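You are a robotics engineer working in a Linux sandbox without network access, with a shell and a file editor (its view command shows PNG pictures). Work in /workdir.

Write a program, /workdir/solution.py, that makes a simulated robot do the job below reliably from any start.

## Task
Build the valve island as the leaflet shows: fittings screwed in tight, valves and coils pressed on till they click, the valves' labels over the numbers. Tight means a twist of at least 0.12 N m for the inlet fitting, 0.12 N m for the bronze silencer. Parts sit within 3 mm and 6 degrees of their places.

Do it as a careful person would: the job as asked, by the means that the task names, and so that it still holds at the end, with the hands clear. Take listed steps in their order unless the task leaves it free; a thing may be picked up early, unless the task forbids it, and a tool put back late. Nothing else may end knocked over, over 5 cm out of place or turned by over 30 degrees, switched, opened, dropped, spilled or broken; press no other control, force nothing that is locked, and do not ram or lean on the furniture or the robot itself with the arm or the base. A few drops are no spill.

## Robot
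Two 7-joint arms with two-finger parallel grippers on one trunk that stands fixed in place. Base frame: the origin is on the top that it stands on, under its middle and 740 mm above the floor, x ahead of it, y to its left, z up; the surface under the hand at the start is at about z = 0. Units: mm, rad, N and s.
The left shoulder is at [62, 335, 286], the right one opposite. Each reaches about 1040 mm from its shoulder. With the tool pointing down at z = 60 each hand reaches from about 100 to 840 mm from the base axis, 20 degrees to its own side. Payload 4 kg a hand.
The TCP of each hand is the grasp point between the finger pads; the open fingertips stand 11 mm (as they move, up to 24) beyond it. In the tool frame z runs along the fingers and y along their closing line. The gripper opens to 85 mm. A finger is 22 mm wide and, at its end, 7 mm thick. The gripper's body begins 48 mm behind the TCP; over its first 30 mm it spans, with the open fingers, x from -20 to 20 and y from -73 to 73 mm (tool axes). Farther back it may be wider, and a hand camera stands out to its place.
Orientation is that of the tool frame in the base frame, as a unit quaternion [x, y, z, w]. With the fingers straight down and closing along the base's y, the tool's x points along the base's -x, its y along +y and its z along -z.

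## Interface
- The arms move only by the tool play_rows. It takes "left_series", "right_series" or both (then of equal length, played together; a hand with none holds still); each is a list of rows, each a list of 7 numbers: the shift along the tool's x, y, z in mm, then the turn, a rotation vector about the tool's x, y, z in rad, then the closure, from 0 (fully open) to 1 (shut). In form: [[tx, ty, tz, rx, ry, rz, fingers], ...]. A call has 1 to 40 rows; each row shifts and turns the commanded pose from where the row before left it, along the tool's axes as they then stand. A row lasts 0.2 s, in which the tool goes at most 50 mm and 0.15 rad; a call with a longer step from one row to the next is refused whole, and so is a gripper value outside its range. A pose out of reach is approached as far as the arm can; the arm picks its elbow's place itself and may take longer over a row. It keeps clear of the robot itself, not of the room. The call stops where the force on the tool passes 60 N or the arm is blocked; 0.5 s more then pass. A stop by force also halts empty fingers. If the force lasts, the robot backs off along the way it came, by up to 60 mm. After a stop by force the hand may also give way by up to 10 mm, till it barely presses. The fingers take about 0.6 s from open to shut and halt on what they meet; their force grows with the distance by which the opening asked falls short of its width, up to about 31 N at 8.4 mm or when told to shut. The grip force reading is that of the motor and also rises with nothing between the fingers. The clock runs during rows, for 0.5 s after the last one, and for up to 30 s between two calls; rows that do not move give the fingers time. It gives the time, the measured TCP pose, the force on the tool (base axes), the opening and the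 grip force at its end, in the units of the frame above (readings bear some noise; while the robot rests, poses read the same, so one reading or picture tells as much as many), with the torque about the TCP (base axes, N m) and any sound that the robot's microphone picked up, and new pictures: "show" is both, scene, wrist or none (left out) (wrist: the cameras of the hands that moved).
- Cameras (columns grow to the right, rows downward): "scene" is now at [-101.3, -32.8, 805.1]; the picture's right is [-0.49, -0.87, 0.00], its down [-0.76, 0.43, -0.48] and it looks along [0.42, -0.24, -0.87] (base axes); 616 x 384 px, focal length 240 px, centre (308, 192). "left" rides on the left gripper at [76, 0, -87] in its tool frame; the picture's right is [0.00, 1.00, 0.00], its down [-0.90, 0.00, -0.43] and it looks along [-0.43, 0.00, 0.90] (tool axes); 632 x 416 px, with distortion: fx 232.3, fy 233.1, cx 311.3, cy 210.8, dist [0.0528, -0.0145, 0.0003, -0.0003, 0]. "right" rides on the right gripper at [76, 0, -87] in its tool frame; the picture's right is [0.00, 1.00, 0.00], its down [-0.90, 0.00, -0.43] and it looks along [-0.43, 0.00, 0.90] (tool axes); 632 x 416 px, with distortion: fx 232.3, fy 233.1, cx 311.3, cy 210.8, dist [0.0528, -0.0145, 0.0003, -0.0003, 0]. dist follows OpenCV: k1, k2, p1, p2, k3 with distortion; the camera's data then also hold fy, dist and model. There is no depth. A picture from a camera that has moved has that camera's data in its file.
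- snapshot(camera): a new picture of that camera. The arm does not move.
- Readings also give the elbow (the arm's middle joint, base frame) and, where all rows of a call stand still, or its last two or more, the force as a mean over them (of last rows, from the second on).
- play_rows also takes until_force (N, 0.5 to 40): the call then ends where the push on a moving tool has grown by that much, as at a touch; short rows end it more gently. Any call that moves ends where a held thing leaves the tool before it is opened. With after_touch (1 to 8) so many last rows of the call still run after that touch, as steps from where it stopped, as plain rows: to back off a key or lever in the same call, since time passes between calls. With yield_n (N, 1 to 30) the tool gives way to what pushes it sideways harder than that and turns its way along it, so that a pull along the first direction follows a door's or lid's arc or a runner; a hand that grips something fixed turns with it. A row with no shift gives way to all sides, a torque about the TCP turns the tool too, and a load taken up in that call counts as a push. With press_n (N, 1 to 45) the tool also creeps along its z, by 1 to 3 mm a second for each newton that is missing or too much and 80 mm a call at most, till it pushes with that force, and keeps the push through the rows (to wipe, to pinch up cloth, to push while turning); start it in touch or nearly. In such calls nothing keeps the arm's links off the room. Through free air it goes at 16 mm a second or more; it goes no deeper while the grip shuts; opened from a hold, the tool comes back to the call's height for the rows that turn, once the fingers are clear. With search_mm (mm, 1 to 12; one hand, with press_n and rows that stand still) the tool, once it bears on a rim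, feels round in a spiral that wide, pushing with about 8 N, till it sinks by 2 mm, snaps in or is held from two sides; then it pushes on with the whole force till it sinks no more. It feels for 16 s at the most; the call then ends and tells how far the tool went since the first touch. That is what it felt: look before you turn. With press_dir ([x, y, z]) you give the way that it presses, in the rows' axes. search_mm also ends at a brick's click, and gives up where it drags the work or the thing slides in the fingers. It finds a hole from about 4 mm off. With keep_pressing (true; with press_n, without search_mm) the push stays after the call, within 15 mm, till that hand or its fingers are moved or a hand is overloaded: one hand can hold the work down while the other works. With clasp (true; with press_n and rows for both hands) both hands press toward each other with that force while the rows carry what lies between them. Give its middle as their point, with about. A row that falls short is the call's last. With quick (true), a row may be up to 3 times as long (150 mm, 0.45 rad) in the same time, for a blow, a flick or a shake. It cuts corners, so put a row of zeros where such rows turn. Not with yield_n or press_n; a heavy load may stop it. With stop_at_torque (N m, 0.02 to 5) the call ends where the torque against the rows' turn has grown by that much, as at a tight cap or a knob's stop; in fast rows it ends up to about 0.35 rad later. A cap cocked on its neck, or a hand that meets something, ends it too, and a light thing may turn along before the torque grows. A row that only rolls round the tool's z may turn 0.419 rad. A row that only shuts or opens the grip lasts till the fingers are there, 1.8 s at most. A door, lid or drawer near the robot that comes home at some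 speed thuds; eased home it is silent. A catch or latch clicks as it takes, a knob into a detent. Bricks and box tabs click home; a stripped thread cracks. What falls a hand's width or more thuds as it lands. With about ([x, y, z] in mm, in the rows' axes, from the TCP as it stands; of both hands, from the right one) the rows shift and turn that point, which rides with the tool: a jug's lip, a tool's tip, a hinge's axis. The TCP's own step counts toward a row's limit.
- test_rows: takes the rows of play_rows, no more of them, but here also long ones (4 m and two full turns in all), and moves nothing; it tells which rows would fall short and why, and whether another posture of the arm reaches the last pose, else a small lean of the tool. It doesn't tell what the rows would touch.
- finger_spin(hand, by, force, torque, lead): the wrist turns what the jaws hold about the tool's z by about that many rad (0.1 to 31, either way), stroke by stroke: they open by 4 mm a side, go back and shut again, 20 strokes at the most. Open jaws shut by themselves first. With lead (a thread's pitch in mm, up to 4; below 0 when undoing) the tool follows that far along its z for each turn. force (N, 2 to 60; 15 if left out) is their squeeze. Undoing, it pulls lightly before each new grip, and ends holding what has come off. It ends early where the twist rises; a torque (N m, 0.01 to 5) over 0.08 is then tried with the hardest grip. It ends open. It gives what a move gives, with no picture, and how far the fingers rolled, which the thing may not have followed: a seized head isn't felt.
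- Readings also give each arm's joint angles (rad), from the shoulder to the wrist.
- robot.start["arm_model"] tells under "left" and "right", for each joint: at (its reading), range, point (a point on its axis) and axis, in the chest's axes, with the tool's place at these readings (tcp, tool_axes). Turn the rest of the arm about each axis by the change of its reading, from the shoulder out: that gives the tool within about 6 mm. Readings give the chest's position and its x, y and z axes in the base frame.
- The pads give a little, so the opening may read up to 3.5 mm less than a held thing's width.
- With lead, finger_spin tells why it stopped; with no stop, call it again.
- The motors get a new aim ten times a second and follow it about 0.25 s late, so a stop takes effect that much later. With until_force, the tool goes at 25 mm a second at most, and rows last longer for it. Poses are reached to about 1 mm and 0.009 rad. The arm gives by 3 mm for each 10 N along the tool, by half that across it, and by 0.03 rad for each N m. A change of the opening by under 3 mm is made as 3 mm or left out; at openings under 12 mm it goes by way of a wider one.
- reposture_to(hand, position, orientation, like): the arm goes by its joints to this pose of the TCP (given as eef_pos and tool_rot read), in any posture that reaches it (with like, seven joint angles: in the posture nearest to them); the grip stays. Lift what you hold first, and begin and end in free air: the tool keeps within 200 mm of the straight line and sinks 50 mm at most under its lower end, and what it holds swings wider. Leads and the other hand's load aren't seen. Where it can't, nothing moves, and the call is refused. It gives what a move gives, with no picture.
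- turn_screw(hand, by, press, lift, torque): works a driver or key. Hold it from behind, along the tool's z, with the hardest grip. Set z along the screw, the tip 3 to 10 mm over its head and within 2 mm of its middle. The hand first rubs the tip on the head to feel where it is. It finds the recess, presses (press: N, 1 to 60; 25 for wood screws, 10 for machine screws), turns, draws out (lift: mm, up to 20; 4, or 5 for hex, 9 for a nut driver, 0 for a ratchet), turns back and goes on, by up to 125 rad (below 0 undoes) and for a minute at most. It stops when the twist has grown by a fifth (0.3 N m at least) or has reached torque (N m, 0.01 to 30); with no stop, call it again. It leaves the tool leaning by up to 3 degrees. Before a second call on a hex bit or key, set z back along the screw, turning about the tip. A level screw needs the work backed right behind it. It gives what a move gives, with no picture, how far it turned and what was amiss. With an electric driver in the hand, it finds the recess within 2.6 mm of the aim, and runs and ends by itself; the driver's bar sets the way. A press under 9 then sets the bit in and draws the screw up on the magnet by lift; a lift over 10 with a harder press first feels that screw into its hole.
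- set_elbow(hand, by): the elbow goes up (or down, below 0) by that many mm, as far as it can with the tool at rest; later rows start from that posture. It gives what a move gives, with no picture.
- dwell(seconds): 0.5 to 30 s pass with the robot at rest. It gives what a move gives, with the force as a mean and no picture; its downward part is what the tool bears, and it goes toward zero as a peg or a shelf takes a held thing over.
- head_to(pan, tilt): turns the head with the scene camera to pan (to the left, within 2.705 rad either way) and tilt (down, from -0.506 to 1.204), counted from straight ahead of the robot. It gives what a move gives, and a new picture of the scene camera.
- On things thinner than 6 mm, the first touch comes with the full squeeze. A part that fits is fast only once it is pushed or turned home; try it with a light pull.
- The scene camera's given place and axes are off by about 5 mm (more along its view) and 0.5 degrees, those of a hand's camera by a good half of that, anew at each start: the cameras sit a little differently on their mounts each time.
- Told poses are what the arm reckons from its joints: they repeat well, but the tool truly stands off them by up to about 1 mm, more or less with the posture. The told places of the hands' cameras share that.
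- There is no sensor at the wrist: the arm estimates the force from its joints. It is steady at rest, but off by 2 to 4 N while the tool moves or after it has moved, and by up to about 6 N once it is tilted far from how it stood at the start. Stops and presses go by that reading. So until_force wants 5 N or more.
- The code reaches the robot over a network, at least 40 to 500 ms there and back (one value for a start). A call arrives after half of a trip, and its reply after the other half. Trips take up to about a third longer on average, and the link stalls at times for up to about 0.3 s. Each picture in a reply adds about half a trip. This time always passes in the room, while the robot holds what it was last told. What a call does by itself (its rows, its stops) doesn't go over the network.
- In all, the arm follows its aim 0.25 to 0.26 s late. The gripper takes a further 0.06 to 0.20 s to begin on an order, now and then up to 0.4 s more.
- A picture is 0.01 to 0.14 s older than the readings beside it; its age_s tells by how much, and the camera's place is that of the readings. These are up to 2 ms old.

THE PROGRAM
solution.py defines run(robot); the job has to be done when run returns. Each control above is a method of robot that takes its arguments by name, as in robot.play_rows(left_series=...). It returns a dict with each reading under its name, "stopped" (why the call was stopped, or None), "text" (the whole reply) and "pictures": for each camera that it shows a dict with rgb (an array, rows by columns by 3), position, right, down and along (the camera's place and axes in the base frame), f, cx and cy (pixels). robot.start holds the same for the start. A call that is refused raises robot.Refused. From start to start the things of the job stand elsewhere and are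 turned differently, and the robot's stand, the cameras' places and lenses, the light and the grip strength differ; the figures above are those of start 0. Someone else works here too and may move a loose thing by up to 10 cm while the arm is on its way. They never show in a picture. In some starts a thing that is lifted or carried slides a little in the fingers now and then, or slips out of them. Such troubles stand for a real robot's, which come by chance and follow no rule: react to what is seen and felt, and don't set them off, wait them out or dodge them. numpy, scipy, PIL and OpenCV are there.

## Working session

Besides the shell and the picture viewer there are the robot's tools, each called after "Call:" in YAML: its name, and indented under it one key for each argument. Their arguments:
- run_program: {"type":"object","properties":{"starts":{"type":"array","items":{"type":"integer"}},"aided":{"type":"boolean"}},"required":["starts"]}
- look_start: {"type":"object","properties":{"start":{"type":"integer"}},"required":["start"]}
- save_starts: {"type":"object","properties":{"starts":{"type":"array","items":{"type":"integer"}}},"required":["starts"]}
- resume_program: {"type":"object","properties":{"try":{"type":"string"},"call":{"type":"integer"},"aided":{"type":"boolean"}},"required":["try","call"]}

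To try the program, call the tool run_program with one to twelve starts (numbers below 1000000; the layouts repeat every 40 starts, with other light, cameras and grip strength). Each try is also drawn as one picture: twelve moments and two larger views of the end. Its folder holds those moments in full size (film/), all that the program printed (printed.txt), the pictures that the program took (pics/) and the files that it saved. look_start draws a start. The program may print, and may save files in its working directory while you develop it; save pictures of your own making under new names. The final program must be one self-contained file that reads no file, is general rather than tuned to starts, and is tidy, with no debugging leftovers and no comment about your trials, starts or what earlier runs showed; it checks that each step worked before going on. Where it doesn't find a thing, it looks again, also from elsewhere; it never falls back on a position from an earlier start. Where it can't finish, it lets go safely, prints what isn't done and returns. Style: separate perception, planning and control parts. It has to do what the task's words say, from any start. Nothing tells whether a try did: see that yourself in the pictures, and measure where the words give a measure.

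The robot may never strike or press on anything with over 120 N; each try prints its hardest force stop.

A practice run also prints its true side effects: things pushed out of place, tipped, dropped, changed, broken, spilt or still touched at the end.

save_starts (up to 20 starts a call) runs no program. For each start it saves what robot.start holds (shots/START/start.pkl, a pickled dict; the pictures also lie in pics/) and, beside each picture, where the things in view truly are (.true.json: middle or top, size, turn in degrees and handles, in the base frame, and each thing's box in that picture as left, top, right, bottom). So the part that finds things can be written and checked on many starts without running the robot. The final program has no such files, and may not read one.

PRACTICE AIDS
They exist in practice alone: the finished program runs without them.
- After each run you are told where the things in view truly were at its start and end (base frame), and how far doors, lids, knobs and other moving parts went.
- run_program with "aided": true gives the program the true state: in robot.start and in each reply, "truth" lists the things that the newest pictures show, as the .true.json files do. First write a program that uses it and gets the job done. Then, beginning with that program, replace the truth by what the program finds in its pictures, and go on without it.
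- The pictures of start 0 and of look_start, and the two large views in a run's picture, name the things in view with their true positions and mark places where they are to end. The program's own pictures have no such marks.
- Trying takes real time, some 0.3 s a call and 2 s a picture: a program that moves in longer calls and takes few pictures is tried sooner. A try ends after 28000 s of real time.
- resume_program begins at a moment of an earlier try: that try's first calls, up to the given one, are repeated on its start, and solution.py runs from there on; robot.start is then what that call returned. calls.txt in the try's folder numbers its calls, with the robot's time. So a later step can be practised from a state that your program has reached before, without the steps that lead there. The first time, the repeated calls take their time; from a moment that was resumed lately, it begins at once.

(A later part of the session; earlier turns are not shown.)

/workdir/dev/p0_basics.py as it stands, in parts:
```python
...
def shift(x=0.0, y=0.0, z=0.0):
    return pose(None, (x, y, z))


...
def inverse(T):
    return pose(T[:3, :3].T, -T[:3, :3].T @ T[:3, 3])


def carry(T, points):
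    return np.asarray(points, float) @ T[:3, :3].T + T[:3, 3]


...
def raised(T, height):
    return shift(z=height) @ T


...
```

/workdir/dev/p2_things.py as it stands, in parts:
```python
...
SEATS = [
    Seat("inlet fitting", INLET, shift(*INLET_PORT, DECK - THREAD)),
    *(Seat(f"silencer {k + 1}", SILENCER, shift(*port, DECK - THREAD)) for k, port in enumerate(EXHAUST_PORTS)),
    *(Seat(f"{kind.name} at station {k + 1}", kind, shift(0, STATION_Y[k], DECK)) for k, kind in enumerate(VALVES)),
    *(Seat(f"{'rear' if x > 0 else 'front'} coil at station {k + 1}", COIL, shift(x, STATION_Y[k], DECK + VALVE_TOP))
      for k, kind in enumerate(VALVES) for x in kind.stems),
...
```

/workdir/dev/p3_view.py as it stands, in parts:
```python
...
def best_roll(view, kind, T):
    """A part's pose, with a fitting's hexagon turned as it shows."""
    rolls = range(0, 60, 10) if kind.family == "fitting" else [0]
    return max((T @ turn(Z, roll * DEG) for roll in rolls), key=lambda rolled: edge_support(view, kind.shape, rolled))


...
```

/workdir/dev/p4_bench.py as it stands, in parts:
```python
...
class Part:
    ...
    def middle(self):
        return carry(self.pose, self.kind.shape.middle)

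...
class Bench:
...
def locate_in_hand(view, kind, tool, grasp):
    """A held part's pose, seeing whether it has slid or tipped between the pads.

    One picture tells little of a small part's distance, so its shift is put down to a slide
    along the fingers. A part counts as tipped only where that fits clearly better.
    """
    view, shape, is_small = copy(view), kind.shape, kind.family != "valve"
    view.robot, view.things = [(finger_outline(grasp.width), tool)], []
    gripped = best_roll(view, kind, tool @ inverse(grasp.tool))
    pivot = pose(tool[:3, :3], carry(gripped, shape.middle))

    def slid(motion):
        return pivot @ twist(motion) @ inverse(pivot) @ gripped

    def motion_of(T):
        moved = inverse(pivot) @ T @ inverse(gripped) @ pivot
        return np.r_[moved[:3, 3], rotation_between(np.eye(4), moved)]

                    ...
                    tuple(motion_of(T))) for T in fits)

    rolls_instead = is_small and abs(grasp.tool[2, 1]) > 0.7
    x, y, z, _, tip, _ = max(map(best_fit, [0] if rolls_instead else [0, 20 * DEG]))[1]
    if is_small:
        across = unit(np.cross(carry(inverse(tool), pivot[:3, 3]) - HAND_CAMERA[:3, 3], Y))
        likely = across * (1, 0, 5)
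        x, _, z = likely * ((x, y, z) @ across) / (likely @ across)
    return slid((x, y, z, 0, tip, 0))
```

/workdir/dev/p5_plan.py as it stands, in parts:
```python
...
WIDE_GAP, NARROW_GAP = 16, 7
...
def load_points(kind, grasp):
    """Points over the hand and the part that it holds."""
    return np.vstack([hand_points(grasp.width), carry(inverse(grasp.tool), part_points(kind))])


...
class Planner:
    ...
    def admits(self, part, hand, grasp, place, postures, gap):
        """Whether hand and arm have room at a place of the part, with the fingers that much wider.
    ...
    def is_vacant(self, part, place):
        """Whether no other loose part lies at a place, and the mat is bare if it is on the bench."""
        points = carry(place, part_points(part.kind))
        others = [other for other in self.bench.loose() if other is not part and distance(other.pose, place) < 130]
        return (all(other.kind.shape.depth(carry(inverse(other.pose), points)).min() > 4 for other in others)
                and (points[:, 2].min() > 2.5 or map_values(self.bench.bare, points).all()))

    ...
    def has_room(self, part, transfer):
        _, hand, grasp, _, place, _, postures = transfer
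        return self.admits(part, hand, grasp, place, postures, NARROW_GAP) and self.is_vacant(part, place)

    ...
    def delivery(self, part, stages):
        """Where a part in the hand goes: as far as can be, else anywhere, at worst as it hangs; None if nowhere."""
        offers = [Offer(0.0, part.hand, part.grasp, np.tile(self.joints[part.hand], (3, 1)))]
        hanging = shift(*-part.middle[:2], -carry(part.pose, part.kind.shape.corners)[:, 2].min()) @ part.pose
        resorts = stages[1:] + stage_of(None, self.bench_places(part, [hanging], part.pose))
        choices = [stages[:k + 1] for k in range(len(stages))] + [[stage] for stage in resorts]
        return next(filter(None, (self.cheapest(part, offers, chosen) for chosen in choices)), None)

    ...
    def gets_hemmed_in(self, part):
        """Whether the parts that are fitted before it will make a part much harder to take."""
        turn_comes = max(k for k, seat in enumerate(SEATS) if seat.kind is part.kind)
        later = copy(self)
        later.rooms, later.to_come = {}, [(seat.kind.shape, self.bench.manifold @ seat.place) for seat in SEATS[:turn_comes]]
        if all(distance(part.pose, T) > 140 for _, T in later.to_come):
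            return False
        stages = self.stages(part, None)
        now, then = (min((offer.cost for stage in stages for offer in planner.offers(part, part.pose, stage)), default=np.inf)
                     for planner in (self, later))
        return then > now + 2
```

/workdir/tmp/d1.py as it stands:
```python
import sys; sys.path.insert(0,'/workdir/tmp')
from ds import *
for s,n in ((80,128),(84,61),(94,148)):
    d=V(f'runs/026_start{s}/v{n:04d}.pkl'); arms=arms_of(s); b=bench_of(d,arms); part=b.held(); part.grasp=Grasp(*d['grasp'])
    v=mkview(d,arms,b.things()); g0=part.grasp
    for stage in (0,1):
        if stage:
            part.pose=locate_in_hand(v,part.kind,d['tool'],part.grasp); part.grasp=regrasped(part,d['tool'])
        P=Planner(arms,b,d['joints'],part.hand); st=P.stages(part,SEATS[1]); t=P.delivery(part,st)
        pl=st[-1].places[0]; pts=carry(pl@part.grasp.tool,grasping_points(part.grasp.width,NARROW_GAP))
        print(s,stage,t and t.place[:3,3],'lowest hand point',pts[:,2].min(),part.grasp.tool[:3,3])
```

```bash
cd /workdir && export OMP_NUM_THREADS=1 && cp -r dev tmp/dev_c7 && python - <<'E'
import sys; sys.path.insert(0,'tmp'); from sub import sub
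sub('p4','''    gripped = best_roll(view, kind, tool @ inverse(grasp.tool))
    pivot''','''    expected = tool @ inverse(grasp.tool)
    gripped = best_roll(view, kind, expected)
    pivot''')
sub('p4','''    return slid((x, y, z, 0, tip, 0))
''','''    return slid((x, y, z, 0, tip, 0)) @ inverse(gripped) @ expected
''')
sub('p5','''        return self.admits(part, hand, grasp, place, postures, NARROW_GAP) and self.is_vacant(part, place)''',
'''        return self.admits(part, hand, grasp, raised(place, 1.5), postures, NARROW_GAP) and self.is_vacant(part, place)''')
sub('p5','''        hanging = shift(*-part.middle[:2], -carry(part.pose, part.kind.shape.corners)[:, 2].min()) @ part.pose
''','''        lowest = carry(part.pose @ part.grasp.tool, load_points(part.kind, part.grasp))[:, 2].min()
        hanging = shift(*-part.middle[:2], -lowest) @ part.pose
''')
sub('p5','''turn_comes = max(k for k, seat in enumerate(SEATS) if seat.kind is part.kind)''','''turn_comes = max((k for k, seat in enumerate(SEATS) if seat.kind is part.kind), default=0)''')
E
python tmp/d1.py; cat dev/p3*.py
```

```text
80 0 [ 225.   -613.41   13.79] lowest hand point -25.214989049664048 [  4.88 -13.93  20.77]
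80 1 [ 225.04 -613.41   13.81] lowest hand point -25.21907572856034 [  4.88 -13.88  20.78]
84 0 [-45.  205.   11.5] lowest hand point 1.2043409961069997 [13.3   0.    4.26]
84 1 [-45.  205.   11.5] lowest hand point 1.20858148659444 [13.3  -0.04  4.25]
94 0 [  66.26 -164.3    13.92] lowest hand point -11.114259650566439 [11.23 -9.6  20.08]
94 1 [  66.27 -164.28   13.82] lowest hand point -11.230552448494933 [11.1  -9.46 20.03]
# ======================================================================================
# Perception
# ======================================================================================

def cloud(paint, share, mean, spread, ties):
    """A cluster of a paint's colours (see View.colours), from its spreads and their correlations."""
    ab, av, bv = ties
    covariance = np.outer(spread, spread) * [[1, ab, av], [ab, 1, bv], [av, bv, 1]]
    return paint, share, mean, np.linalg.inv(np.linalg.cholesky(covariance))


PAINT_CLOUDS = [cloud(*row) for row in [
    ("mat", 3.86, (0.01, 0.0, 0.01), (0.02, 0.017, 0.065), (0.5, -0.1, 0.0)),
    ("mat", 0.14, (0.02, 0.01, -0.24), (0.023, 0.02, 0.13), (0.4, -0.1, 0.1)),
    ("mat", 0.05, (0.02, -0.01, -0.65), (0.03, 0.03, 0.25), (0.3, 0.0, 0.0)),
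    ("pale", 1.1, (0.2, 0.08, 0.54), (0.027, 0.033, 0.242), (-0.5, -0.2, 0.5)),
    ("pale", 0.35, (0.1, -0.01, -0.3), (0.054, 0.04, 0.249), (0.4, 0.5, 0.6)),
    ("pale", 0.05, (0.32, -0.05, -0.04), (0.117, 0.127, 0.269), (-0.2, -0.2, 0.1)),
    ("dark", 0.53, (0.1, 0.06, -1.75), (0.094, 0.089, 0.275), (0.6, -0.5, -0.6)),
    ("dark", 0.47, (0.15, -0.14, -1.08), (0.12, 0.116, 0.389), (-0.6, -0.2, 0.4)),
    ("slate", 0.25, (0.19, 0.15, -0.6), (0.025, 0.025, 0.17), (0.2, 0.0, 0.0)),
    ("bronze", 0.53, (0.39, -0.38, 0.07), (0.07, 0.104, 0.324), (-0.8, -0.5, 0.7)),
    ("bronze", 0.47, (0.26, -0.34, -0.5), (0.086, 0.14, 0.231), (-0.6, 0.0, 0.2)),
    ("red", 0.4, (1.07, 0.06, -0.13), (0.148, 0.048, 0.183), (-0.4, -0.3, 0.3)),
    ("red", 0.1, (0.89, -0.02, -0.89), (0.322, 0.052, 0.299), (-0.2, -0.4, 0.2)),
    ("blue", 0.44, (-0.16, 0.63, -0.05), (0.109, 0.081, 0.2), (-0.7, 0.3, -0.1)),
    ("blue", 0.16, (-0.21, 0.47, -0.62), (0.168, 0.203, 0.337), (-0.9, 0.4, -0.5)),
    ("yellow", 0.42, (0.4, -1.03, 0.21), (0.043, 0.259, 0.176), (-0.3, -0.1, 0.3)),
    ("yellow", 0.08, (0.34, -0.89, -0.6), (0.084, 0.391, 0.287), (-0.8, -0.3, 0.5)),
    ("green", 0.4, (-0.36, -0.22, -0.13), (0.119, 0.064, 0.156), (0.8, 0.3, 0.3)),
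    ("green", 0.1, (-0.36, -0.26, -0.92), (0.198, 0.121, 0.298), (0.9, 0.6, 0.6)),
    ("orange", 0.41, (0.83, -0.46, 0.08), (0.065, 0.139, 0.167), (-0.7, -0.2, 0.3)),
    ("orange", 0.09, (0.74, -0.5, -0.79), (0.178, 0.231, 0.232), (-0.9, -0.3, 0.3)),
]]


def sample(image, pixels):
    """An image's values at fractional pixels, given in an array of any shape."""
    flat = np.asarray(pixels, np.float32).reshape(-1, 2)
    rows = np.zeros((len(flat) // 1024 + 1, 1024, 2), np.float32)
    rows.reshape(-1, 2)[:len(flat)] = flat
    values = cv2.remap(image, rows, None, cv2.INTER_LINEAR, borderMode=cv2.BORDER_REPLICATE)
    return values.reshape(-1, *image.shape[2:])[:len(flat)].reshape(pixels.shape[:-1] + image.shape[2:])


class View:
    """A picture with its camera's pose and lens.

    robot and things list the shapes, each with its pose, that are known to block its sight.
    """

    def __init__(self, picture, camera, robot=(), things=(), known_mat=None):
        self.robot, self.things, self.known_mat = list(robot), list(things), known_mat
        self.rgb = np.asarray(picture["rgb"])[..., :3].astype(np.float32)
        self.camera, self.eye = camera, camera[:3, 3]
        self.focal = np.array([picture["f"], picture.get("fy", picture["f"])])
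        self.centre = np.array([picture["cx"], picture["cy"]]) - 0.5
        self.lens = np.array(picture.get("dist", np.zeros(5)), float)
        self.size = np.array(self.rgb.shape[1::-1])
        self.tone = cv2.GaussianBlur(np.sqrt(self.rgb + 4), (0, 0), 0.6)

    def project(self, points):
        local = carry(inverse(self.camera), points)
        flat = np.clip(local[..., :2] / np.maximum(local[..., 2:], 1e-3), -1.7, 1.7)
        x, y = flat[..., 0], flat[..., 1]
        k1, k2, p1, p2, k3 = self.lens
        r2 = np.minimum(x * x + y * y, 3.2)
        gain = 1 + r2 * (k1 + r2 * (k2 + r2 * k3))
        bent = np.stack([x * gain + 2 * p1 * x * y + p2 * (r2 + 2 * x * x),
                         y * gain + 2 * p2 * x * y + p1 * (r2 + 2 * y * y)], -1)
        return bent * self.focal + self.centre

    def scale(self, points):
        """Millimetres per pixel at these points."""
        return np.linalg.norm(np.asarray(points) - self.eye, axis=-1) / self.focal[0]

    def on_bench(self, points):
        """Where the lines of sight through these points meet the bench."""
        return self.eye + (points - self.eye) * self.eye[2] / np.maximum(self.eye[2] - points[..., 2:], 5)

    def frames(self, points, border=4):
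        """Whether each point is in the picture."""
        pixels = self.project(points)
        return ((pixels > border) & (pixels < self.size - 1 - border)).all(-1)

    def shows(self, points, skip=None):
        """Whether each point is in the picture and behind no known thing."""
        seen, blockers = self.frames(points), [thing for thing in self.robot + self.things if thing[0] is not skip]
        if blockers:
            offsets = np.array([carry(T, shape.middle) for shape, T in blockers]) - self.eye
            aside = (offsets ** 2).sum(1) - np.maximum(unit(points - self.eye) @ offsets.T, 0) ** 2
            near = seen[..., None] & (aside < [shape.radius ** 2 for shape, _ in blockers])
            for k in np.flatnonzero(near.reshape(-1, len(offsets)).any(0)):
                (shape, T), risk = blockers[k], near[..., k]
                seen[risk] &= ~shape.hides(carry(inverse(T), points[risk]), carry(inverse(T), self.eye), 0.4)
        return seen

    @cached_property
    def slopes(self):
        """Per pixel, the products of the tone's slopes across and down, summed over the colours."""
        across, down = (cv2.Sobel(self.tone, -1, *order, scale=1 / 8) for order in ((1, 0), (0, 1)))
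        return np.dstack([(across * across).sum(2), (across * down).sum(2), (down * down).sum(2)])

    @cached_property
    def logs(self):
        """Per pixel, on a log scale: red to green, blue to green, brightness."""
        red, green, blue = np.log(cv2.GaussianBlur(self.rgb, (0, 0), 0.6) + 10).transpose(2, 0, 1)
        return np.dstack([red - green, blue - green, (red + green + blue) / 3])

    @cached_property
    def mat(self):
        """The mat's colour; at first sight, the greenest that fills a good part of the picture."""
        logs, mat = self.logs[::6, ::6].reshape(-1, 3), self.known_mat
        if mat is None:
            lit = logs[logs[:, 2] > np.percentile(logs[:, 2], 90) - 1.1]
            mat = np.median(lit[lit[:, 0] <= np.percentile(lit[:, 0], 20)], 0)
        alike = logs[(np.abs(logs - mat) < (0.06, 0.06, 0.7)).all(1)]
        return np.median(alike, 0) if len(alike) > 200 else mat

    @cached_property
    def colours(self):
        """The logs against the mat's, with the unevenness of the light taken out."""
        colours = self.logs - self.mat
        coarse = colours[4::8, 4::8]
        on_mat = (np.abs(coarse) < (0.07, 0.07, 0.9)).all(2).astype(np.float32)
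        light = cv2.GaussianBlur(on_mat * coarse[..., 2], (0, 0), 3) / (cv2.GaussianBlur(on_mat, (0, 0), 3) + 0.02)
        colours[..., 2] -= cv2.resize(light, tuple(self.size))
        return colours

    @cached_property
    def paints(self):
        """Per paint, a picture of how likely each pixel shows it."""
        odds = {}
        for paint, share, mean, inverse_spread in PAINT_CLOUDS:
            miss = cv2.transform(self.colours - np.float32(mean), np.float32(inverse_spread))
            cloud = np.float32(share * np.linalg.det(inverse_spread)) / (1 + (miss * miss).sum(2) / 6) ** 4.5
            odds[paint] = odds.get(paint, 0) + cloud
        total = sum(odds.values()) + np.float32(1e-4)
        return {paint: cloud / total for paint, cloud in odds.items()}

    def likelihood(self, paints, pixels):
        """How likely each pixel shows one of these paints, given as words."""
        return sum(sample(self.paints[paint], pixels) for paint in set(paints.split()))


Edges = namedtuple("Edges", "index target normal weight")
FAINT = 0.45


def find_edges(view, shape, T, reach):
    """For each edge point that shows, the picture's edge within reach pixels across it."""
    index = shape.edges_seen(carry(inverse(T), view.eye))
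    index = index[view.shows(carry(T, shape.edge[index]), skip=shape)]
    pixels = view.project(carry(T, shape.edge[index]))
    along = view.project(carry(T, shape.edge[index] + 0.5 * shape.tangent[index])) - pixels
    along = unit(along)
    normal = along[:, ::-1] * (1, -1)
    steps = np.arange(-np.ceil(2 * reach) - 2, np.ceil(2 * reach) + 3) * 0.5
    lines = pixels[:, None] + steps[:, None] * normal[:, None]
    profile = sum(sample(view.tone, lines + side * along[:, None]) for side in (-0.8, 0, 0.8)) / 3
    slope = np.linalg.norm(profile[:, 2:] - profile[:, :-2], axis=2)
    before, at, after, steps = slope[:, :-2], slope[:, 1:-1], slope[:, 2:], steps[2:-2]
    worth = np.where((at >= before) & (at > after), at / (at + 0.6), 0) * np.exp(-(steps / reach) ** 2)
    best = np.arange(len(index)), worth.argmax(1)
    before, at, after = before[best], at[best], after[best]
    offset = steps[best[1]] + 0.25 * np.clip((after - before) / np.maximum(2 * at - before - after, 1e-6), -1, 1)
    weight = np.where(worth[best] > 0, at ** 2 / (at ** 2 + FAINT ** 2), 0)
    return Edges(index, pixels + offset[:, None] * normal, normal, weight)


def likeliest(view, shape, T, poses, count):
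    """A few of the poses, all near T but well apart, that lay most of a shape's edges on the picture's."""
    edges = find_edges(view, shape, T, 1)
    if not len(edges.index):
        return [T]
    pixels = view.project(shape.edge[edges.index] @ poses[:, :3, :3].swapaxes(1, 2) + poses[:, None, :3, 3])
    across, down = edges.normal.T
    slope = (sample(view.slopes, pixels) * np.column_stack([across ** 2, 2 * across * down, down ** 2])).sum(-1)
    scores, chosen = (slope / (slope + FAINT ** 2)).mean(1), []
    for _ in range(count):
        chosen.append(scores.argmax())
        scores[np.linalg.norm(pixels - pixels[chosen[-1]], axis=-1).mean(1) < 2] = -1
    return list(poses[chosen])


def edge_misses(view, shape, T, edges):
    return ((view.project(carry(T, shape.edge[edges.index])) - edges.target) * edges.normal).sum(1)


def settle(misses, weight, values, spread, tolerance):
    """One robust Gauss-Newton step; spread is how far each value is expected from zero."""
    base = misses(values)
    slopes = np.column_stack([(misses(values + 0.01 * step) - base) / 0.01 for step in np.diag(spread)])
    weight = weight / (1 + (base / tolerance) ** 2) ** 2
    normal = slopes.T @ (slopes * weight[:, None]) + np.eye(len(spread))
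    return values - spread * np.linalg.solve(normal, slopes.T @ (weight * base) + values / spread)


def refine(pieces, posed, spread, reaches):
    """The pose that best lays shapes' edges on the pictures'.

    A piece is a view, a shape and the shape's place in the frame that is sought; posed maps
    free values, each expected within its spread of zero, to that frame's pose.
    """
    values, spread = np.zeros(len(spread)), np.array(spread, float)
    for reach in reaches:
        found = [find_edges(view, shape, posed(values) @ place, reach) for view, shape, place in pieces]

        def misses(values):
            T = posed(values)
            return np.concatenate([edge_misses(view, shape, T @ place, edges)
                                   for (view, shape, place), edges in zip(pieces, found)])

        values = settle(misses, np.concatenate([edges.weight for edges in found]), values, spread, reach / 2)
    return posed(values)


def refine_resting(view, shape, T, reaches, rolls=False):
    """Refines a pose by sliding and swivelling it on its support, and maybe by rolling it."""
    middle = carry(T, shape.middle)

    def posed(values):
        moved = shift(*(middle + (*values[:2], 0))) @ turn(Z, values[2]) @ shift(*-middle) @ T
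        return moved @ turn(Z, values[3]) if rolls else moved

    return refine([(view, shape, np.eye(4))], posed, (4, 4, 0.1, 0.3)[:3 + rolls], reaches)


def edge_support(view, shape, T):
    """The share of the shape's visible edges that the picture bears out."""
    edges = find_edges(view, shape, T, 1.5)
    fit = edges.weight * np.exp(-(edge_misses(view, shape, T, edges) / 1.1) ** 2)
    return float(fit.mean()) if len(fit) else 0.0


def paint_agreement(view, shape, index, pixels):
    """How likely the pixels (one for each skin point, along the last axis) have one of that point's paints."""
    agreement = np.zeros(pixels.shape[:-1])
    for paints in set(shape.paint[index]):
        own = shape.paint[index] == paints
        agreement[..., own] = view.likelihood(paints, pixels[..., own, :])
    return agreement


class Sighting:
    """How well a picture bears out a part at a pose, each from 0 to 1.

    share is how much of it shows; paint and edge are how well its colours and edges agree;
    free is how much of what shows next to it, known things apart, is bare mat, and spill
    how much of that has the part's own paint.
    """

    def __init__(self, view, kind, T):
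        self.kind, self.pose, shape = kind, T, kind.shape
        eye, self.scale = carry(inverse(T), view.eye), view.scale(carry(T, shape.middle))
        index, weight = shape.skin_seen(eye)
        points = carry(T, shape.skin[index])
        shown = weight * view.shows(points, skip=shape)
        self.share = shown.sum() / max(weight.sum(), 1e-6)
        self.paint = shown @ paint_agreement(view, shape, index, view.project(points)) / max(shown.sum(), 1e-6)
        self.edge = edge_support(view, shape, T)
        around = view.on_bench(carry(T, shape.outline_seen(eye, 1.5 + 2.5 * self.scale)))
        around = view.project(around[view.shows(around, skip=shape)])
        self.free = (view.likelihood("mat", around).sum() + 3) / (len(around) + 4)
        self.spill = view.likelihood(kind.paints[0], around).sum() / (len(around) + 4)
        self.merit = self.paint ** 2 * self.edge * np.sqrt(self.free)
        self.credible = self.share > 0.5 and (self.paint > 0.6 and self.edge > 0.27 or self.paint > 0.4 and self.edge > 0.7)
        self.convincing = (self.credible and self.share > 0.6 and self.free > 0.55 and self.spill < 0.17
                           and self.merit > 0.18)


def sight(view, kind, T, slack=3.0):
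    """Fits a resting part to the picture, starting from a pose within about slack mm of its true one."""
    reach = np.clip(slack / view.scale(T[:3, 3]), 2, 5)
    T = refine_resting(view, kind.shape, T, (reach, reach, 0.7 * reach, 1.5))
    rolls = kind.family == "fitting" and rest_of(T) == "lying"
    return Sighting(view, kind, refine_resting(view, kind.shape, best_roll(view, kind, T), (1.5, 1.2), rolls))


def best_roll(view, kind, T):
    """A part's pose, with a fitting's hexagon turned as it shows."""
    rolls = range(0, 60, 10) if kind.family == "fitting" else [0]
    return max((T @ turn(Z, roll * DEG) for roll in rolls), key=lambda rolled: edge_support(view, kind.shape, rolled))


@lru_cache(maxsize=None)
def nudges(radius):
    """Level moves that shift and swivel a part of that radius by a few mm."""
    return np.array([shift(x, y) @ turn(Z, arc / radius) for x, y, arc in lattice((8, 1), (8, 1), (4.5, 1.5))])


def polished(view, seen):
    """The best fit within a few mm of a sighting."""
    kind, middle = seen.kind, carry(seen.pose, seen.kind.shape.middle)
    trials = shift(*middle) @ nudges(kind.shape.radius) @ shift(*-middle) @ seen.pose
    return best_of([seen] + [sight(view, kind, T, 0) for T in likeliest(view, kind.shape, seen.pose, trials, 4)])


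def best_sighting(view, kind, place):
    """The best way to see a part of this kind resting about this place, or None."""
    shape, trials = kind.shape, []
    slides = (ground((0, 0), 4, 1) * (4.0 if kind.family == "valve" else 2.5)).reshape(-1, 1, 3)
    for rest, resting in enumerate(kind.guises):
        is_round = kind.family != "valve" and rest_of(resting) != "lying"
        for yaw in [0] if is_round else np.arange(24) * 15 * DEG:
            T = turn(Z, yaw) @ resting
            T = shift(*((place - carry(T, shape.middle)) * (1, 1, 0))) @ T
            eye = carry(inverse(T), view.eye)
            index, weight = (values[::1 + len(values) // 100] for values in shape.skin_seen(eye))
            inside = paint_agreement(view, shape, index, view.project(carry(T, shape.skin[index]) + slides))
            around = view.on_bench(carry(T, shape.outline_seen(eye, 5)[::4]))
            free = sample(view.paints["mat"], view.project(around + slides)).mean(1)
            scores = inside @ weight / weight.sum() * (0.6 + 0.4 * free)
            trials.append((scores.max(), rest, yaw, shift(*slides[scores.argmax(), 0]) @ T))
    trials.sort(key=lambda trial: -trial[0])
    chosen = []
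    for score, rest, yaw, T in trials:
        fresh = all(rest != other[0] or abs(wrap(yaw - other[1])) > 20 * DEG for other in chosen)
        if fresh and score > max(0.35, 0.75 * trials[0][0]) and len(chosen) < 6:
            chosen.append((rest, yaw, T))
    best = best_of(sight(view, kind, T) for _, _, T in chosen)
    return polished(view, best) if best and best.credible else best


def best_of(sightings):
    return max(filter(None, sightings), key=lambda seen: seen.merit, default=None)


def sight_anyhow(views, kind, place):
    """The best way to see in several pictures a part that is turned anyhow and has its mark about this place."""
    shape, mark = kind.shape, (kind.mark.low.mean(0) + kind.mark.high.mean(0)) / 2
    index = np.arange(0, len(shape.skin), 1 + len(shape.skin) // 120)
    axes = unit([point for point in lattice((1, 0.4), (1, 0.4), (1, 0.4)) if np.abs(point).max() > 0.9])
    rolls = range(0, 360, 20) if kind.family == "valve" else [0]
    poses = np.array([aim(axis, Z, place) @ turn(Z, roll * DEG) @ shift(*-mark) for axis, roll in product(axes, rolls)])
    points = shape.skin[index] @ poses[:, :3, :3].swapaxes(1, 2) + poses[:, None, :3, 3]
    normals, slides = shape.facing[index] @ poses[:, :3, :3].swapaxes(1, 2), lattice((4, 4), (4, 4), (4, 4))
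    scores = np.zeros((len(slides), len(poses)))
    for view in views:
        weight = np.maximum(normals @ unit(view.eye - place), 0) / np.sqrt(np.bincount(shape.piece)[shape.piece[index]])
        for row, slide in zip(scores, slides):
            row += (paint_agreement(view, shape, index, view.project(points + slide)) * weight).sum(1) / weight.sum(1)
    best, fits = scores.max(0), []
    for _ in range(10):
        k = best.argmax()
        best[np.einsum("nij,ij->n", poses[:, :3, :3], poses[k, :3, :3]) > 1 + 2 * np.cos(35 * DEG)] = -1
        T = shift(*slides[scores[:, k].argmax()]) @ poses[k]
        for reaches in ((5, 4, 3), (3, 2, 1.5)):
            pivot = best_roll(views[0], kind, T) @ shift(*shape.middle)
            T = refine([(view, shape, np.eye(4)) for view in views], lambda values: pivot @ twist(values) @ shift(*-shape.middle),
                       (4, 4, 4, 0.15, 0.15, 0.15), reaches)
        fits.append(min((Sighting(view, kind, T) for view in views), key=lambda seen: seen.merit))
    return best_of(fits)


def seeds(view, kind, grid, pixels, allowed):
    """The middles of the patches with the kind's paints, in a grid of points that show at these pixels."""
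    blur = (8.0 if kind.family == "valve" else 5.0) / np.linalg.norm(grid[0, 1] - grid[0, 0])
    shares = [cv2.GaussianBlur(view.likelihood(paints, pixels) * allowed, (0, 0), blur) for paints in kind.paints]
    strength = sum(shares)
    mixed = np.min([cv2.GaussianBlur(share, (0, 0), blur) for share in shares], 0) > 0.025
    peaks = (strength >= cv2.dilate(strength, np.ones((7, 7)))) & (strength > 0.4) & mixed
    points, weights, middles = grid[strength > 0.25], strength[strength > 0.25], []
    for middle in grid[peaks][np.argsort(-strength[peaks])]:
        for _ in range(3):
            near = np.linalg.norm(points - middle, axis=1) < kind.shape.radius
            middle = np.average(points[near], 0, weights[near])
        if all(np.linalg.norm(middle - other) > 8 for other in middles):
            middles.append(middle)
    return middles


def find_block(view, shape, centre, reach):
    """The likeliest pose of a long block of one paint within reach of a place, and its score (0 to 1)."""
    block, spacing = shape.solids[0], 5.0
    half = block.high.max(0)
    grid = ground(centre, reach + half[1], spacing, half[2])
    votes = (sample(view.paints[block.paint], view.project(grid)) - 0.5) * view.shows(grid, skip=shape)
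    offsets, trials = ground((0, 0), spacing * (half[1] // spacing + 8), spacing), []
    for yaw in np.arange(-90, 90, 3) * DEG:
        outside = (np.abs(carry(turn(Z, -yaw), offsets)) - half)[..., :2].max(-1)
        inner, band = outside < 0, (outside >= 0) & (outside < 24)
        scores = cv2.filter2D(np.float32(votes), -1, inner / inner.sum() - band / band.sum(),
                              borderType=cv2.BORDER_CONSTANT)
        trials.append((shift(*grid.reshape(-1, 3)[scores.argmax(), :2]) @ turn(Z, yaw), float(scores.max())))
    return max(trials, key=lambda trial: trial[1])


def fit_block(view, shape, rough):
    """The exact pose of a block, whichever way round it lies, and how well its edges agree."""
    starts = [rough @ shift(x, y) for x, y in product((-7, 0, 7), (-9, 0, 9))]
    near = max((refine_resting(view, shape, T, (5, 4, 3, 2)) for T in starts),
               key=lambda T: edge_support(view, shape, T))
    poses = [refine_resting(view, shape, near @ turn(Z, yaw), (4, 3, 2, 1.5, 1.2)) for yaw in (0, np.pi)]
    return max(((T, edge_support(view, shape, T)) for T in poses), key=lambda fit: fit[1])


def label_evidence(view, kind, T):
    """Above zero where the picture has a coloured valve's label at its -x end, below at the other."""
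    plain, painted = (next(np.array(mean[:2]) for paint, _, mean, _ in PAINT_CLOUDS if paint == wanted)
                      for wanted in ("pale", kind.paints[0]))
    for end in (-1, 1):
        points = carry(T, [(41 * end, y, z) for y in range(-5, 6, 2) for z in range(14, 21, 2)])
        square = unit(view.eye - points.mean(0)) @ T[:3, 0] * end
        if 12 * square / view.scale(points[0]) > 4 and view.shows(points, skip=kind.shape).all():
            hue = sample(view.colours, view.project(points))[:, :2].mean(0)
            tint = (hue - plain) @ (painted - plain) / np.sum((painted - plain) ** 2)
            return end * float(np.clip((tint - 0.45) / 0.2, -1, 1))
    return 0.0


def stem_evidence(view, kind, T):
    """Above zero where the picture has a valve's only stem at its +x end, below at the other."""
    eye, evidence = carry(inverse(T), view.eye), 0.0
    for end in (-1, 1):
        points = carry(T, [(STEM_X * end, 0, z) for z in range(30, 45, 2)])
        behind = view.on_bench(points)
        free = view.shows(behind, skip=kind.shape) & ~VALVE_BODY.hides(carry(inverse(T), behind), eye, 2)
        pixels = view.project(points[free])
        evidence += end * (sample(view.paints["pale"], pixels) - sample(view.paints["mat"], pixels)).sum() / 6
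    return float(evidence)


class HandCamera:
    """A hand's camera, whose true place on the hand is learnt from how it sees the open pads."""

    def __init__(self):
        self.place, self.pad_views, self.mat = HAND_CAMERA, [], None

    def learn(self, picture, width):
        if width < FULL_OPENING - 2 or len(self.pad_views) >= 4:
            return
        view, shape, told = View(picture, np.eye(4)), pads(width), inverse(HAND_CAMERA)
        self.pad_views.append((view, shape, np.eye(4)))

        def fitted(start):
            return refine(self.pad_views, lambda values: twist(values) @ start,
                          (3, 3, 3, 0.002, 0.002, 0.002), (2.5, 2, 1.5, 1.2))

        def support(T):
            return sum(edge_support(view, shape, T) for view, shape, _ in self.pad_views)

        trials = np.array([shift(*offset) @ told for offset in lattice((7, 0.7), (7, 0.7), (14, 2))])
        starts = likeliest(view, shape, told, trials, 4) + [inverse(pose(HAND_CAMERA[:3, :3], self.place[:3, 3]))]
        self.place = inverse(max(map(fitted, starts), key=support))


def told_camera(picture):
    return aim(picture["along"], picture["right"], picture["position"])
```

```bash
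cd /workdir && for s in 81 87 95 101 107 116; do echo "=== $s"; grep -n -E "Setback|REFUSED|END|FALLEN|HEMMED|60 N" runs/026_start$s/log.txt | cut -c1-200; done
```

```text
=== 81
137:  REFUSED left reposture_to was refused: it found no way there; nothing moved [321.3, -99.1, 92.5] [1.33, 0.81, -0.0, 1.54, 0.61, 1.07, 0.88] [362.0, -213.0, 138.0] [1.53, 0.99, -0.0, 1.5, 1.32, 1
384:PUT blue valve [ 55. 165.   0.] z[0.0, 0.0, 1.0] x30 tool [ 84.5 166.4  58.5] z[-0.21, 0.37, -0.91] x-60 None
431:PUT yellow valve [215. 295.   0.] z[0.0, 0.0, 1.0] x30 tool [247.2 291.3  50.2] z[-0.41, 0.71, -0.57] x-60 None
471:>> Setback: the green valve wants another grasp
609:PUT coil [335. 115.   0.] z[0.0, 0.0, 1.0] x-60 tool [338.1 109.6  31.7] z[-0.13, 0.22, -0.97] x-60 None
810:END cpu 183
=== 87
99:>> Setback: the silencer is not between the fingers
131:>> Setback: no place was found for the silencer
201:>> Setback: the silencer wants another grasp
466:>> Setback: the yellow valve wants another grasp
531:PUT green valve [ 129.7 -476.5   10. ] z[-0.87, -0.5, 0.0] x120 tool [ 133.1 -508.3   27.3] z[-0.35, 0.61, -0.71] x-60 None
549:  REFUSED right reposture_to was refused: it found no way there; nothing moved [72.5, -481.9, 92.7] [-2.16, 0.65, 0.02, 2.31, -0.4, 0.96, -0.09] [213.0, -766.0, 208.0] [-1.64, 0.74, -0.0, 1.41, -0
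878:END cpu 171
=== 95
41:>> Setback: the inlet fitting is not between the fingers
115:  REFUSED right reposture_to was refused: it found no way there; nothing moved [90.0, -208.4, 88.2] [2.37, 0.98, -0.41, 2.42, 0.71, 1.1, 2.7] [15.0, -166.0, 380.0] [1.83, -0.35, 0.0, 1.89, -0.0, 1
116:  REFUSED right reposture_to was refused: it found no way there; nothing moved [90.0, -208.4, 88.2] [2.37, 0.98, -0.41, 2.42, 0.71, 1.1, 2.7] [38.0, -156.0, 206.0] [2.1, 0.32, -0.2, 2.16, 0.36, 1.
118:  REFUSED right reposture_to was refused: it found no way there; nothing moved [89.9, -208.6, 128.3] [2.34, 0.84, -0.46, 2.43, 0.63, 1.2, 2.78] [119.0, -489.0, 380.0] [-1.22, -0.35, 0.0, 1.89, 0.0
119:  REFUSED right reposture_to was refused: it found no way there; nothing moved [89.9, -208.6, 128.3] [2.34, 0.84, -0.46, 2.43, 0.63, 1.2, 2.78] [215.0, -301.0, 223.0] [0.56, 0.25, -0.24, 2.16, 0.3
169:>> Setback: the silencer is not where it was
319:>> Setback: the right hand fell short: stopped in row 4 (right hand): the held thing left the tool; the commanded pose is now the measured one
344:PUT white valve [275. 385.   0.] z[0.0, 0.0, 1.0] x30 tool [306.3 382.9  50.1] z[-0.41, 0.71, -0.57] x-60 None
391:>> Setback: the left hand fell short: stopped in row 5 (left hand): the held thing left the tool; the commanded pose is now the measured one
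412:>> Setback: the left arm did not reach its posture: stopped (left hand): the held thing left the tool; the commanded pose is now the measured one
455:>> Setback: the left arm did not reach its posture: stopped (left hand): the held thing left the tool; the commanded pose is now the measured one
513:>> Setback: the left arm did not reach its posture: stopped (left hand): the held thing left the tool; the commanded pose is now the measured one
531:>> Setback: the coil is not where it was
964:END cpu 196
=== 101
41:>> Setback: the inlet fitting is not where it was
465:>> Setback: the green valve wants another grasp
472:>> Setback: no green valve can be brought to its seat
556:>> Setback: the right hand fell short: out of reach
857:END cpu 198
=== 107
45:>> Setback: the inlet fitting is not between the fingers
114:  95 242 repo l [773.7 226.7 533.7] w 29.6 F [-1.1, 0.8, -3.2] stopped (left hand): the force on the tool passed its limit at 60 N (the readings are from after the stop); the commanded pose is 
115:>> Setback: the left arm did not reach its posture: stopped (left hand): the force on the tool passed its limit at 60 N (the readings are from after the stop); the commanded pose is now the measur
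139:>> Setback: the inlet fitting is not between the fingers
180:    FALLEN inlet fitting [ 265.9 -114.9   45. ] []
185:    FALLEN inlet fitting [265.1  55.1  45. ] [('[269.7 119.6  30.3] z[-0.14, -0.21, 0.97] x94', 0.28)]
297:  REFUSED right reposture_to was refused: it found no way there; nothing moved [345.2, -470.3, 92.4] [-0.95, 0.47, 0.07, 2.44, -1.28, 0.61, -0.41] [438.0, -279.0, 98.0] [-0.57, 1.12, -0.39, 1.44, 
299:>> Setback: the right arm did not reach its posture: stopped (right hand): the held thing left the tool; the commanded pose is now the measured one
333:>> Setback: the silencer wants another grasp
390:>> Setback: the right arm did not reach its posture: stopped (right hand): the held thing left the tool; the commanded pose is now the measured one
546:>> Setback: the right hand fell short: stopped in row 4 (right hand): the held thing left the tool; the commanded pose is now the measured one
587:  REFUSED right reposture_to was refused: it found no way there; nothing moved [336.7, -477.4, 182.1] [-1.01, 0.22, 0.04, 2.28, -0.78, 0.86, -0.9] [486.0, -432.0, 109.0] [-0.2, 0.42, -0.08, 2.3, -
658:>> Setback: the red valve wants another grasp
829:PUT yellow valve [299.7 253.5  10. ] z[-0.87, -0.5, 0.0] x120 tool [295.  235.5  26.9] z[-0.35, 0.61, -0.71] x-60 None
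907:>> Setback: the left arm did not reach its posture: stopped (left hand): the held thing left the tool; the commanded pose is now the measured one
976:  REFUSED right reposture_to was refused: it found no way there; nothing moved [96.4, 156.1, 184.2] [1.28, 0.36, 0.09, 2.08, -1.09, 0.54, -1.36] [222.0, 316.0, 156.0] [0.98, 0.83, -0.0, 1.6, -1.43
1092:>> Setback: the coil wants another grasp
1268:END cpu 292
=== 116
72:>> Setback: the right arm did not reach its posture: stopped (right hand): the held thing left the tool; the commanded pose is now the measured one
94:PUT inlet fitting [226.    9.4  11.4] z[0.5, 0.86, -0.0] x-30 tool [236.1  27.2  26.4] z[-0.0, -0.0, -1.0] x60 None
169:PUT silencer [ 325.8 -583.7   12.9] z[-0.5, 0.86, -0.12] x42 tool [ 321.2 -575.5   28.7] z[-0.24, 0.4, -0.88] x-60 None
190:  REFUSED left reposture_to was refused: it found no way there; nothing moved [308.2, -560.2, 90.7] [1.31, 1.41, -0.43, 0.3, 0.79, 0.79, 2.59] [245.0, -568.0, 256.0] [1.41, 1.06, 0.39, 0.75, -1.01
191:  REFUSED left reposture_to was refused: it found no way there; nothing moved [308.2, -560.2, 90.7] [1.31, 1.41, -0.43, 0.3, 0.79, 0.79, 2.59] [215.0, -562.0, 130.0] [1.36, 1.23, -0.02, 0.53, -0.1
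193:  REFUSED left reposture_to was refused: it found no way there; nothing moved [308.1, -560.5, 131.1] [1.32, 1.38, -0.45, 0.25, 0.77, 0.87, 2.64] [245.0, -568.0, 336.0] [1.39, 1.02, 0.39, 0.56, -0.
194:  REFUSED left reposture_to was refused: it found no way there; nothing moved [308.1, -560.5, 131.1] [1.32, 1.38, -0.45, 0.25, 0.77, 0.87, 2.64] [238.0, -567.0, 200.0] [1.36, 1.2, -0.02, 0.4, -0.0
197:  REFUSED left reposture_to was refused: it found no way there; nothing moved [238.6, -566.9, 200.7] [1.35, 1.2, -0.06, 0.41, 0.02, 0.8, 1.61] [245.0, -568.0, 336.0] [1.39, 1.02, 0.39, 0.56, -0.81
267:>> Setback: the silencer is not between the fingers
337:>> Setback: the left arm did not reach its posture: stopped (left hand): the held thing left the tool; the commanded pose is now the measured one
502:>> Setback: the yellow valve wants another grasp
559:>> Setback: the right arm did not reach its posture: stopped (right hand): the held thing left the tool; the commanded pose is now the measured one
578:>> Setback: the right hand fell short: stopped in row 4 (right hand): the held thing left the tool; the commanded pose is now the measured one
600:PUT yellow valve [ 295. -545.    0.] z[0.0, 0.0, 1.0] x-30 tool [ 327.  -541.5   52.7] z[-0.35, -0.61, -0.71] x60 None
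617:>> Setback: the right arm did not reach its posture: stopped (right hand): the held thing left the tool; the commanded pose is now the measured one
631:>> Setback: the right hand fell short: stopped in row 4 (right hand): the held thing left the tool; the commanded pose is now the measured one
777:>> Setback: the coil wants another grasp
1034:END cpu 209
```

```bash
cd /workdir && p(){ echo "=== $1"; sed -n "$2p" runs/026_start$1/log.txt | cut -c1-230; }; p 87 84,103; p 95 30,45; p 107 33,50; p 107 100,142; p 116 255,270; p 101 548,560
```

```text
=== 87
  73 view l [ 265.  -360.5  202.6] cpu 37
>> The inlet fitting is fitted.
TAKE silencer [ 416.2 -497.    13.9] z[-0.99, 0.0, -0.12] x-90 right tool [ 394.  -496.9   26.5] z[0.12, -0.0, -0.99] x-0 w 23 16 -> lying [ 254.9 -685.    13.9] label inf cpu 40
  75 326 play r [-128.  -601.   359.7] w 39.2 F [2.0, 0.1, -1.4]
  76 328 play l [ 262.4 -287.   280.8] w 34.4 F [1.1, -1.2, -2.1]
  77 332 repo l [602.5  96.1 329.1] w 34.4 F [1.7, -0.3, -0.6]
  78 335 repo l [521.9 554.9 359.3] w 34.4 F [1.4, -1.2, -0.4]
  79 338 repo l [166.9 742.  369.9] w 34.4 F [1.7, 0.4, -1.0]
  80 341 repo l [-128.3  600.   359.6] w 34.4 F [1.5, 0.6, -0.6]
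  81 345 repo r [ 204.6 -677.8  209.5] w 39.2 F [1.0, 0.5, 0.9]
  82 349 repo r [ 386.  -497.1   90.7] w 39.2 F [2.5, -0.2, 0.7]
  83 view r [ 451.  -498.5  184.1] cpu 40
  84 351 play r [ 386.1 -496.1   74.4] w 39.2 F [3.0, -1.6, -1.5]
  85 354 play r [ 391.8 -496.3   26.6] w 39.2 F [1.9, -0.3, -0.7] {'until_force': 7}
  86 356 play r [ 391.7 -496.2   26.4] w 0.0 F [1.9, -0.4, -0.7]
>> Setback: the silencer is not between the fingers
    forget silencer [ 394.4 -496.1    4.8]
  87 357 play r [ 391.7 -496.2   26.4] w 15.9 F [1.9, -0.4, -0.8]
  88 358 play r [ 384.9 -497.    76.9] w 15.9 F [1.8, -1.5, 0.0]
  89 view r [ 450.  -496.6  170.2] cpu 41
=== 95
  27 view r [ 72.4 214.4 207.1] cpu 22
    found [('orange valve', 'l', [75.0, 218.0], 0.7)] doubted []
SURVEY missing [] rack True t 75.1
TAKE inlet fitting [350.2  60.9  11.5] z[-0.19, 0.98, 0.0] x-169 right tool [341.6 104.5  36.8] z[0.08, -0.41, -0.91] x101 w 19 7 -> upright [ 429.4 -267.9    4. ] label inf cpu 27
  29 81 play r [ 93.5 176.1 101.9] w 26.3 F [-1.4, -0.7, 0.4]
  30 82 play r [ 93.3 176.  191.8] w 26.3 F [-0.1, -1.4, 0.5]
  31 86 repo r [336.5 131.4  95.3] w 26.3 F [-1.6, 1.5, -0.9]
  32 view r [317.1 234.7 139. ] cpu 27
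  33 87 play r [338.  121.8  80.5] w 26.3 F [-0.7, 0.4, -0.6]
  34 90 play r [341.9 102.5  36.1] w 26.3 F [-0.1, 2.1, -0.1] {'until_force': 7}
  35 92 play r [341.8 102.4  36.1] w 0.0 F [-1.2, 1.5, -0.1]
>> Setback: the inlet fitting is not between the fingers
    forget inlet fitting [343.3  94.9  19.8]
  36 93 play r [341.8 102.5  36.1] w 16.0 F [-1.2, 1.5, -0.1]
  37 94 play r [336.5 123.5  82.7] w 16.0 F [-1.0, 1.3, -1.7]
  38 view r [315.5 226.6 126.1] cpu 27
=== 107
  29 view r [349.4  66.4 253.4] cpu 24
    found [('coil', 'u', [432.0, -74.0], 0.47)] doubted []
SURVEY missing [] rack True t 89.7
TAKE inlet fitting [ 259.5 -276.2   11.5] z[-0.02, -1.0, 0.0] x-1 right tool [ 258.8 -311.4   32.7] z[0.01, 0.57, -0.82] x-91 w 23 7 -> upright [ 429.3 -264.4    4. ] label inf cpu 28
  31 96 play r [398.  -21.  197.6] w 30.4 F [0.4, 2.2, -0.7]
  32 99 play r [397.7 -21.1 438.4] w 30.4 F [0.4, 3.7, -0.4]
  33 104 repo r [ 257.9 -348.5  175.8] w 30.4 F [-0.4, 1.7, 2.2]
  34 106 play r [ 257.6 -348.6   85.5] w 30.4 F [0.2, 3.7, -0.4]
  35 view r [ 254.6 -459.7  113.7] cpu 28
  36 109 play r [ 259.6 -337.    72.3] w 30.4 F [0.4, 2.3, 0.7]
  37 112 play r [ 259.2 -309.7   32.7] w 30.4 F [0.0, 2.7, 2.5] {'until_force': 7}
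  38 114 play r [ 258.6 -309.8   34. ] w 17.9 F [0.3, 0.6, 4.5]
>> Setback: the inlet fitting is not between the fingers
    forget inlet fitting [ 258.2 -299.5   19.3]
  39 115 play r [ 258.9 -309.9   32.8] w 34.1 F [0.2, 1.6, -0.5]
  40 117 play r [ 259.8 -338.4   73.8] w 34.1 F [1.5, 2.1, -1.3]
  41 view r [ 262.5 -449.5  101.9] cpu 30
SEARCH inlet fitting
=== 107
  84 view l [ 310.9 -306.3  109.4] cpu 47
    in hand [ 0.1 -0.1  0.2] tip -0 paint 0.66 edge 0.50 share 1.00
    place off [1.  1.6 0. ]
PUT inlet fitting [ 430.7 -372.8    4. ] z[0.0, 0.0, 1.0] x150 tool [ 425.4 -358.3   38.5] z[0.25, -0.66, -0.71] x110 None
  85 223 play l [ 425.8 -357.9   91.2] w 22.4 F [3.9, 0.6, 0.6]
  86 224 play l [ 424.8 -358.3   60.5] w 22.4 F [3.1, 1.1, 0.6]
  87 227 play l [ 425.7 -358.7   40.3] w 22.4 F [2.0, 2.1, 4.6] {'until_force': 7}
  88 228 play l [ 425.  -358.8   37.3] w 30.4 F [3.3, 1.3, 3.4]
  89 230 play l [ 408.5 -315.2   82.3] w 30.4 F [2.4, 0.4, -0.3]
  90 view l [ 366.  -201.6   89. ] cpu 49
TAKE inlet fitting [ 433.9 -380.6    4. ] z[0.0, 0.0, 1.0] x146 right tool [ 433.9 -380.6   39.2] z[0.0, 0.0, -1.0] x-150 w 23 16 -> seat [264.9 113.1  22. ] label inf cpu 50
  92 234 play r [-127.8 -600.9  359.9] w 39.3 F [-1.0, 2.4, 0.0]
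  93 237 play l [ 408.9 -314.1  322.5] w 30.4 F [2.2, 0.8, 1.0]
  94 241 repo l [776.9 149.2 525.6] w 28.3 F [-3.9, 1.2, -5.5]
  95 242 repo l [773.7 226.7 533.7] w 29.6 F [-1.1, 0.8, -3.2] stopped (left hand): the force on the tool passed its limit at 60 N (the readings are from after the stop); the commanded pose is 
>> Setback: the left arm did not reach its posture: stopped (left hand): the force on the tool passed its limit at 60 N (the readings are from after the stop); the commanded pose is now the measured one
  96 view l [664.7 221.2 480.5] cpu 51
TAKE inlet fitting [ 433.9 -380.6    4. ] z[0.0, 0.0, 1.0] x146 right tool [ 433.9 -380.6   39.2] z[0.0, 0.0, -1.0] x-90 w 23 16 -> seat [264.9 113.1  22. ] label inf cpu 52
  98 248 repo l [626.7 714.1 542.9] w 29.6 F [-0.6, 0.7, -3.4]
  99 250 repo l [226.  909.2 474.9] w 29.6 F [-1.0, -0.4, -1.4]
  100 255 repo l [-128.6  601.2  359.6] w 29.6 F [0.3, 0.8, 1.0]
  101 259 repo r [ 205.3 -651.6  352.9] w 39.3 F [-0.8, 2.6, 0.6]
  102 262 repo r [ 434.5 -380.   344.1] w 39.3 F [-1.3, 2.0, 0.7]
  103 265 play r [ 434.2 -380.8  103.3] w 39.3 F [-0.4, 1.3, 1.4]
  104 view r [ 433.3 -455.7  190.1] cpu 52
  105 267 play r [ 430.3 -372.    87.3] w 39.3 F [-0.7, 2.3, -0.6]
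  106 271 play r [ 430.7 -372.1   39.5] w 39.3 F [0.0, 3.6, 0.5] {'until_force': 7}
  107 272 play r [ 430.4 -372.1   39.3] w 22.8 F [-0.2, 4.0, 0.4]
  108 274 play r [ 430.7 -371.9  104.4] w 22.8 F [0.7, 2.4, -0.5]
  109 277 repo r [ 330.  -139.   180.1] w 22.8 F [0.6, 3.0, 0.5]
  110 279 repo r [264.7 113.7 121.7] w 22.8 F [0.3, 0.9, -0.2]
  111 view r [329.9 149.9 208.8] cpu 54
    in hand [-0.2 -0.2 -0.6] tip 0 paint 0.69 edge 0.55 share 1.00
    place off [-0.5 -1.7  0. ]
PUT inlet fitting [264.4 111.3  22. ] z[0.0, 0.0, 1.0] x120 tool [264.4 111.2  56.7] z[-0.0, -0.0, -1.0] x0 inlet fitting
  112 284 play r [265.  111.3 109.9] w 22.8 F [0.9, 2.5, -1.6]
  113 285 play r [264.5 111.   79.3] w 22.8 F [0.7, 2.0, -0.5]
  114 287 play r [264.8 112.9  71.8] w 17.9 F [0.3, 3.4, -0.1] {'until_force': 7} stopped in row 5 (right hand): the force on the tool changed by as much as was asked; the commanded pose now lies on the row's lin
  115 288 play r [264.8 112.8  71.7] w 17.9 F [0.2, 3.3, -0.1] {'until_force': 7} stopped in row 3 (right hand): the force on the tool changed by as much as was asked; the commanded pose now lies on the row's lin
>> Setback: the inlet fitting is not between the fingers
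    forget inlet fitting [264.8 112.9  53.7]
  116 289 play r [264.4 110.8  71.9] w 34.1 F [-1.2, 1.4, -2.2]
  117 291 play r [264.7 111.6 122.1] w 34.1 F [0.5, 2.6, -1.6]
=== 116
  211 656 play r [ 384.8 -292.5   93.6] w 23.2 F [-3.7, -2.6, 0.9]
  212 view r [ 385.6 -337.3  200.6] cpu 83
    in hand [-0.1 -0.  -0.2] tip 0 paint 0.78 edge 0.58 share 1.00
    place off [0. 0. 0.]
  213 660 repo r [ 384.9 -292.1   93.8] w 23.2 F [-3.5, -2.8, 0.2]
  214 view r [ 385.7 -336.9  200.8] cpu 86
    in hand [-0.  -0.  -0.1] tip 0 paint 0.77 edge 0.59 share 1.00
    place off [0. 0. 0.]
PUT silencer [ 385. -275.    0.] z[0.0, 0.0, 1.0] x-60 tool [ 385.  -292.1   29.2] z[-0.0, 0.91, -0.42] x90 None
  215 662 play r [ 385.  -292.2   81.7] w 23.2 F [-4.5, -2.4, 0.9]
  216 663 play r [ 384.7 -292.    43.1] w 17.3 F [-3.5, -2.5, 0.9]
  217 664 play r [ 384.8 -292.2   43.1] w 17.3 F [-4.0, -3.0, 1.6] {'until_force': 7} stopped in row 3 (right hand): the force on the tool changed by as much as was asked; the commanded pose now lies on the row's lin
>> Setback: the silencer is not between the fingers
    forget silencer [ 384.8 -272.5   33.9]
  218 666 play r [ 384.8 -292.1   43.1] w 33.6 F [-4.2, -2.9, 1.0]
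  219 667 play r [ 385.1 -337.7   63.9] w 33.6 F [-3.6, -1.2, -0.5]
=== 101
  469 1418 repo l [418.4 506.4 355.8] w 27.3 F [-2.9, -1.2, -0.4]
  470 1424 repo l [-128.4  600.8  359.6] w 27.3 F [-1.9, 0.6, 0.1]
  471 1426 play r [-128.7 -602.4  449. ] w 24.0 F [0.5, 1.7, 0.3]
  472 1430 repo r [ 315.2 -583.6  308. ] w 24.0 F [0.1, -2.6, 0.5]
  473 1435 repo r [ 329.3 -139.4  179.4] w 24.0 F [1.6, -0.6, 0.1]
  474 1439 repo r [255.7 189.9 121. ] w 24.0 F [1.5, 0.4, -1.6]
  475 1440 play r [255.6 189.9  97.1] w 24.0 F [0.6, -0.5, -0.8] {'right hand out of reach, approached as far as the arm can': 'row 2 (row 2: the arm would meet the other arm; short by 16.0 mm and 0.0 rad)'}
  476 1441 play r [255.6 190.1  97.6] w 24.0 F [0.6, -0.7, -0.7] {'right hand out of reach, approached as far as the arm can': 'row 1 (row 1: the arm would meet the other arm; short by 15.0 mm and 0.0 rad)'}
>> Setback: the right hand fell short: out of reach
  477 1443 play r [240.3 214.1 138.3] w 24.0 F [-1.7, -0.4, -2.0]
  478 view r [246.9 203.3 251.8] cpu 160
TAKE orange valve [323.2 128.3  10. ] z[-0.51, 0.86, 0.0] x31 right tool [320.8 182.7  28.8] z[0.22, -0.36, -0.91] x121 w 9 16 -> upright [ 85. 155.   0.] label 1.5 cpu 162
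  480 1456 repo r [306.2 206.1  87.6] w 24.0 F [-1.3, 0.0, -2.5]
```

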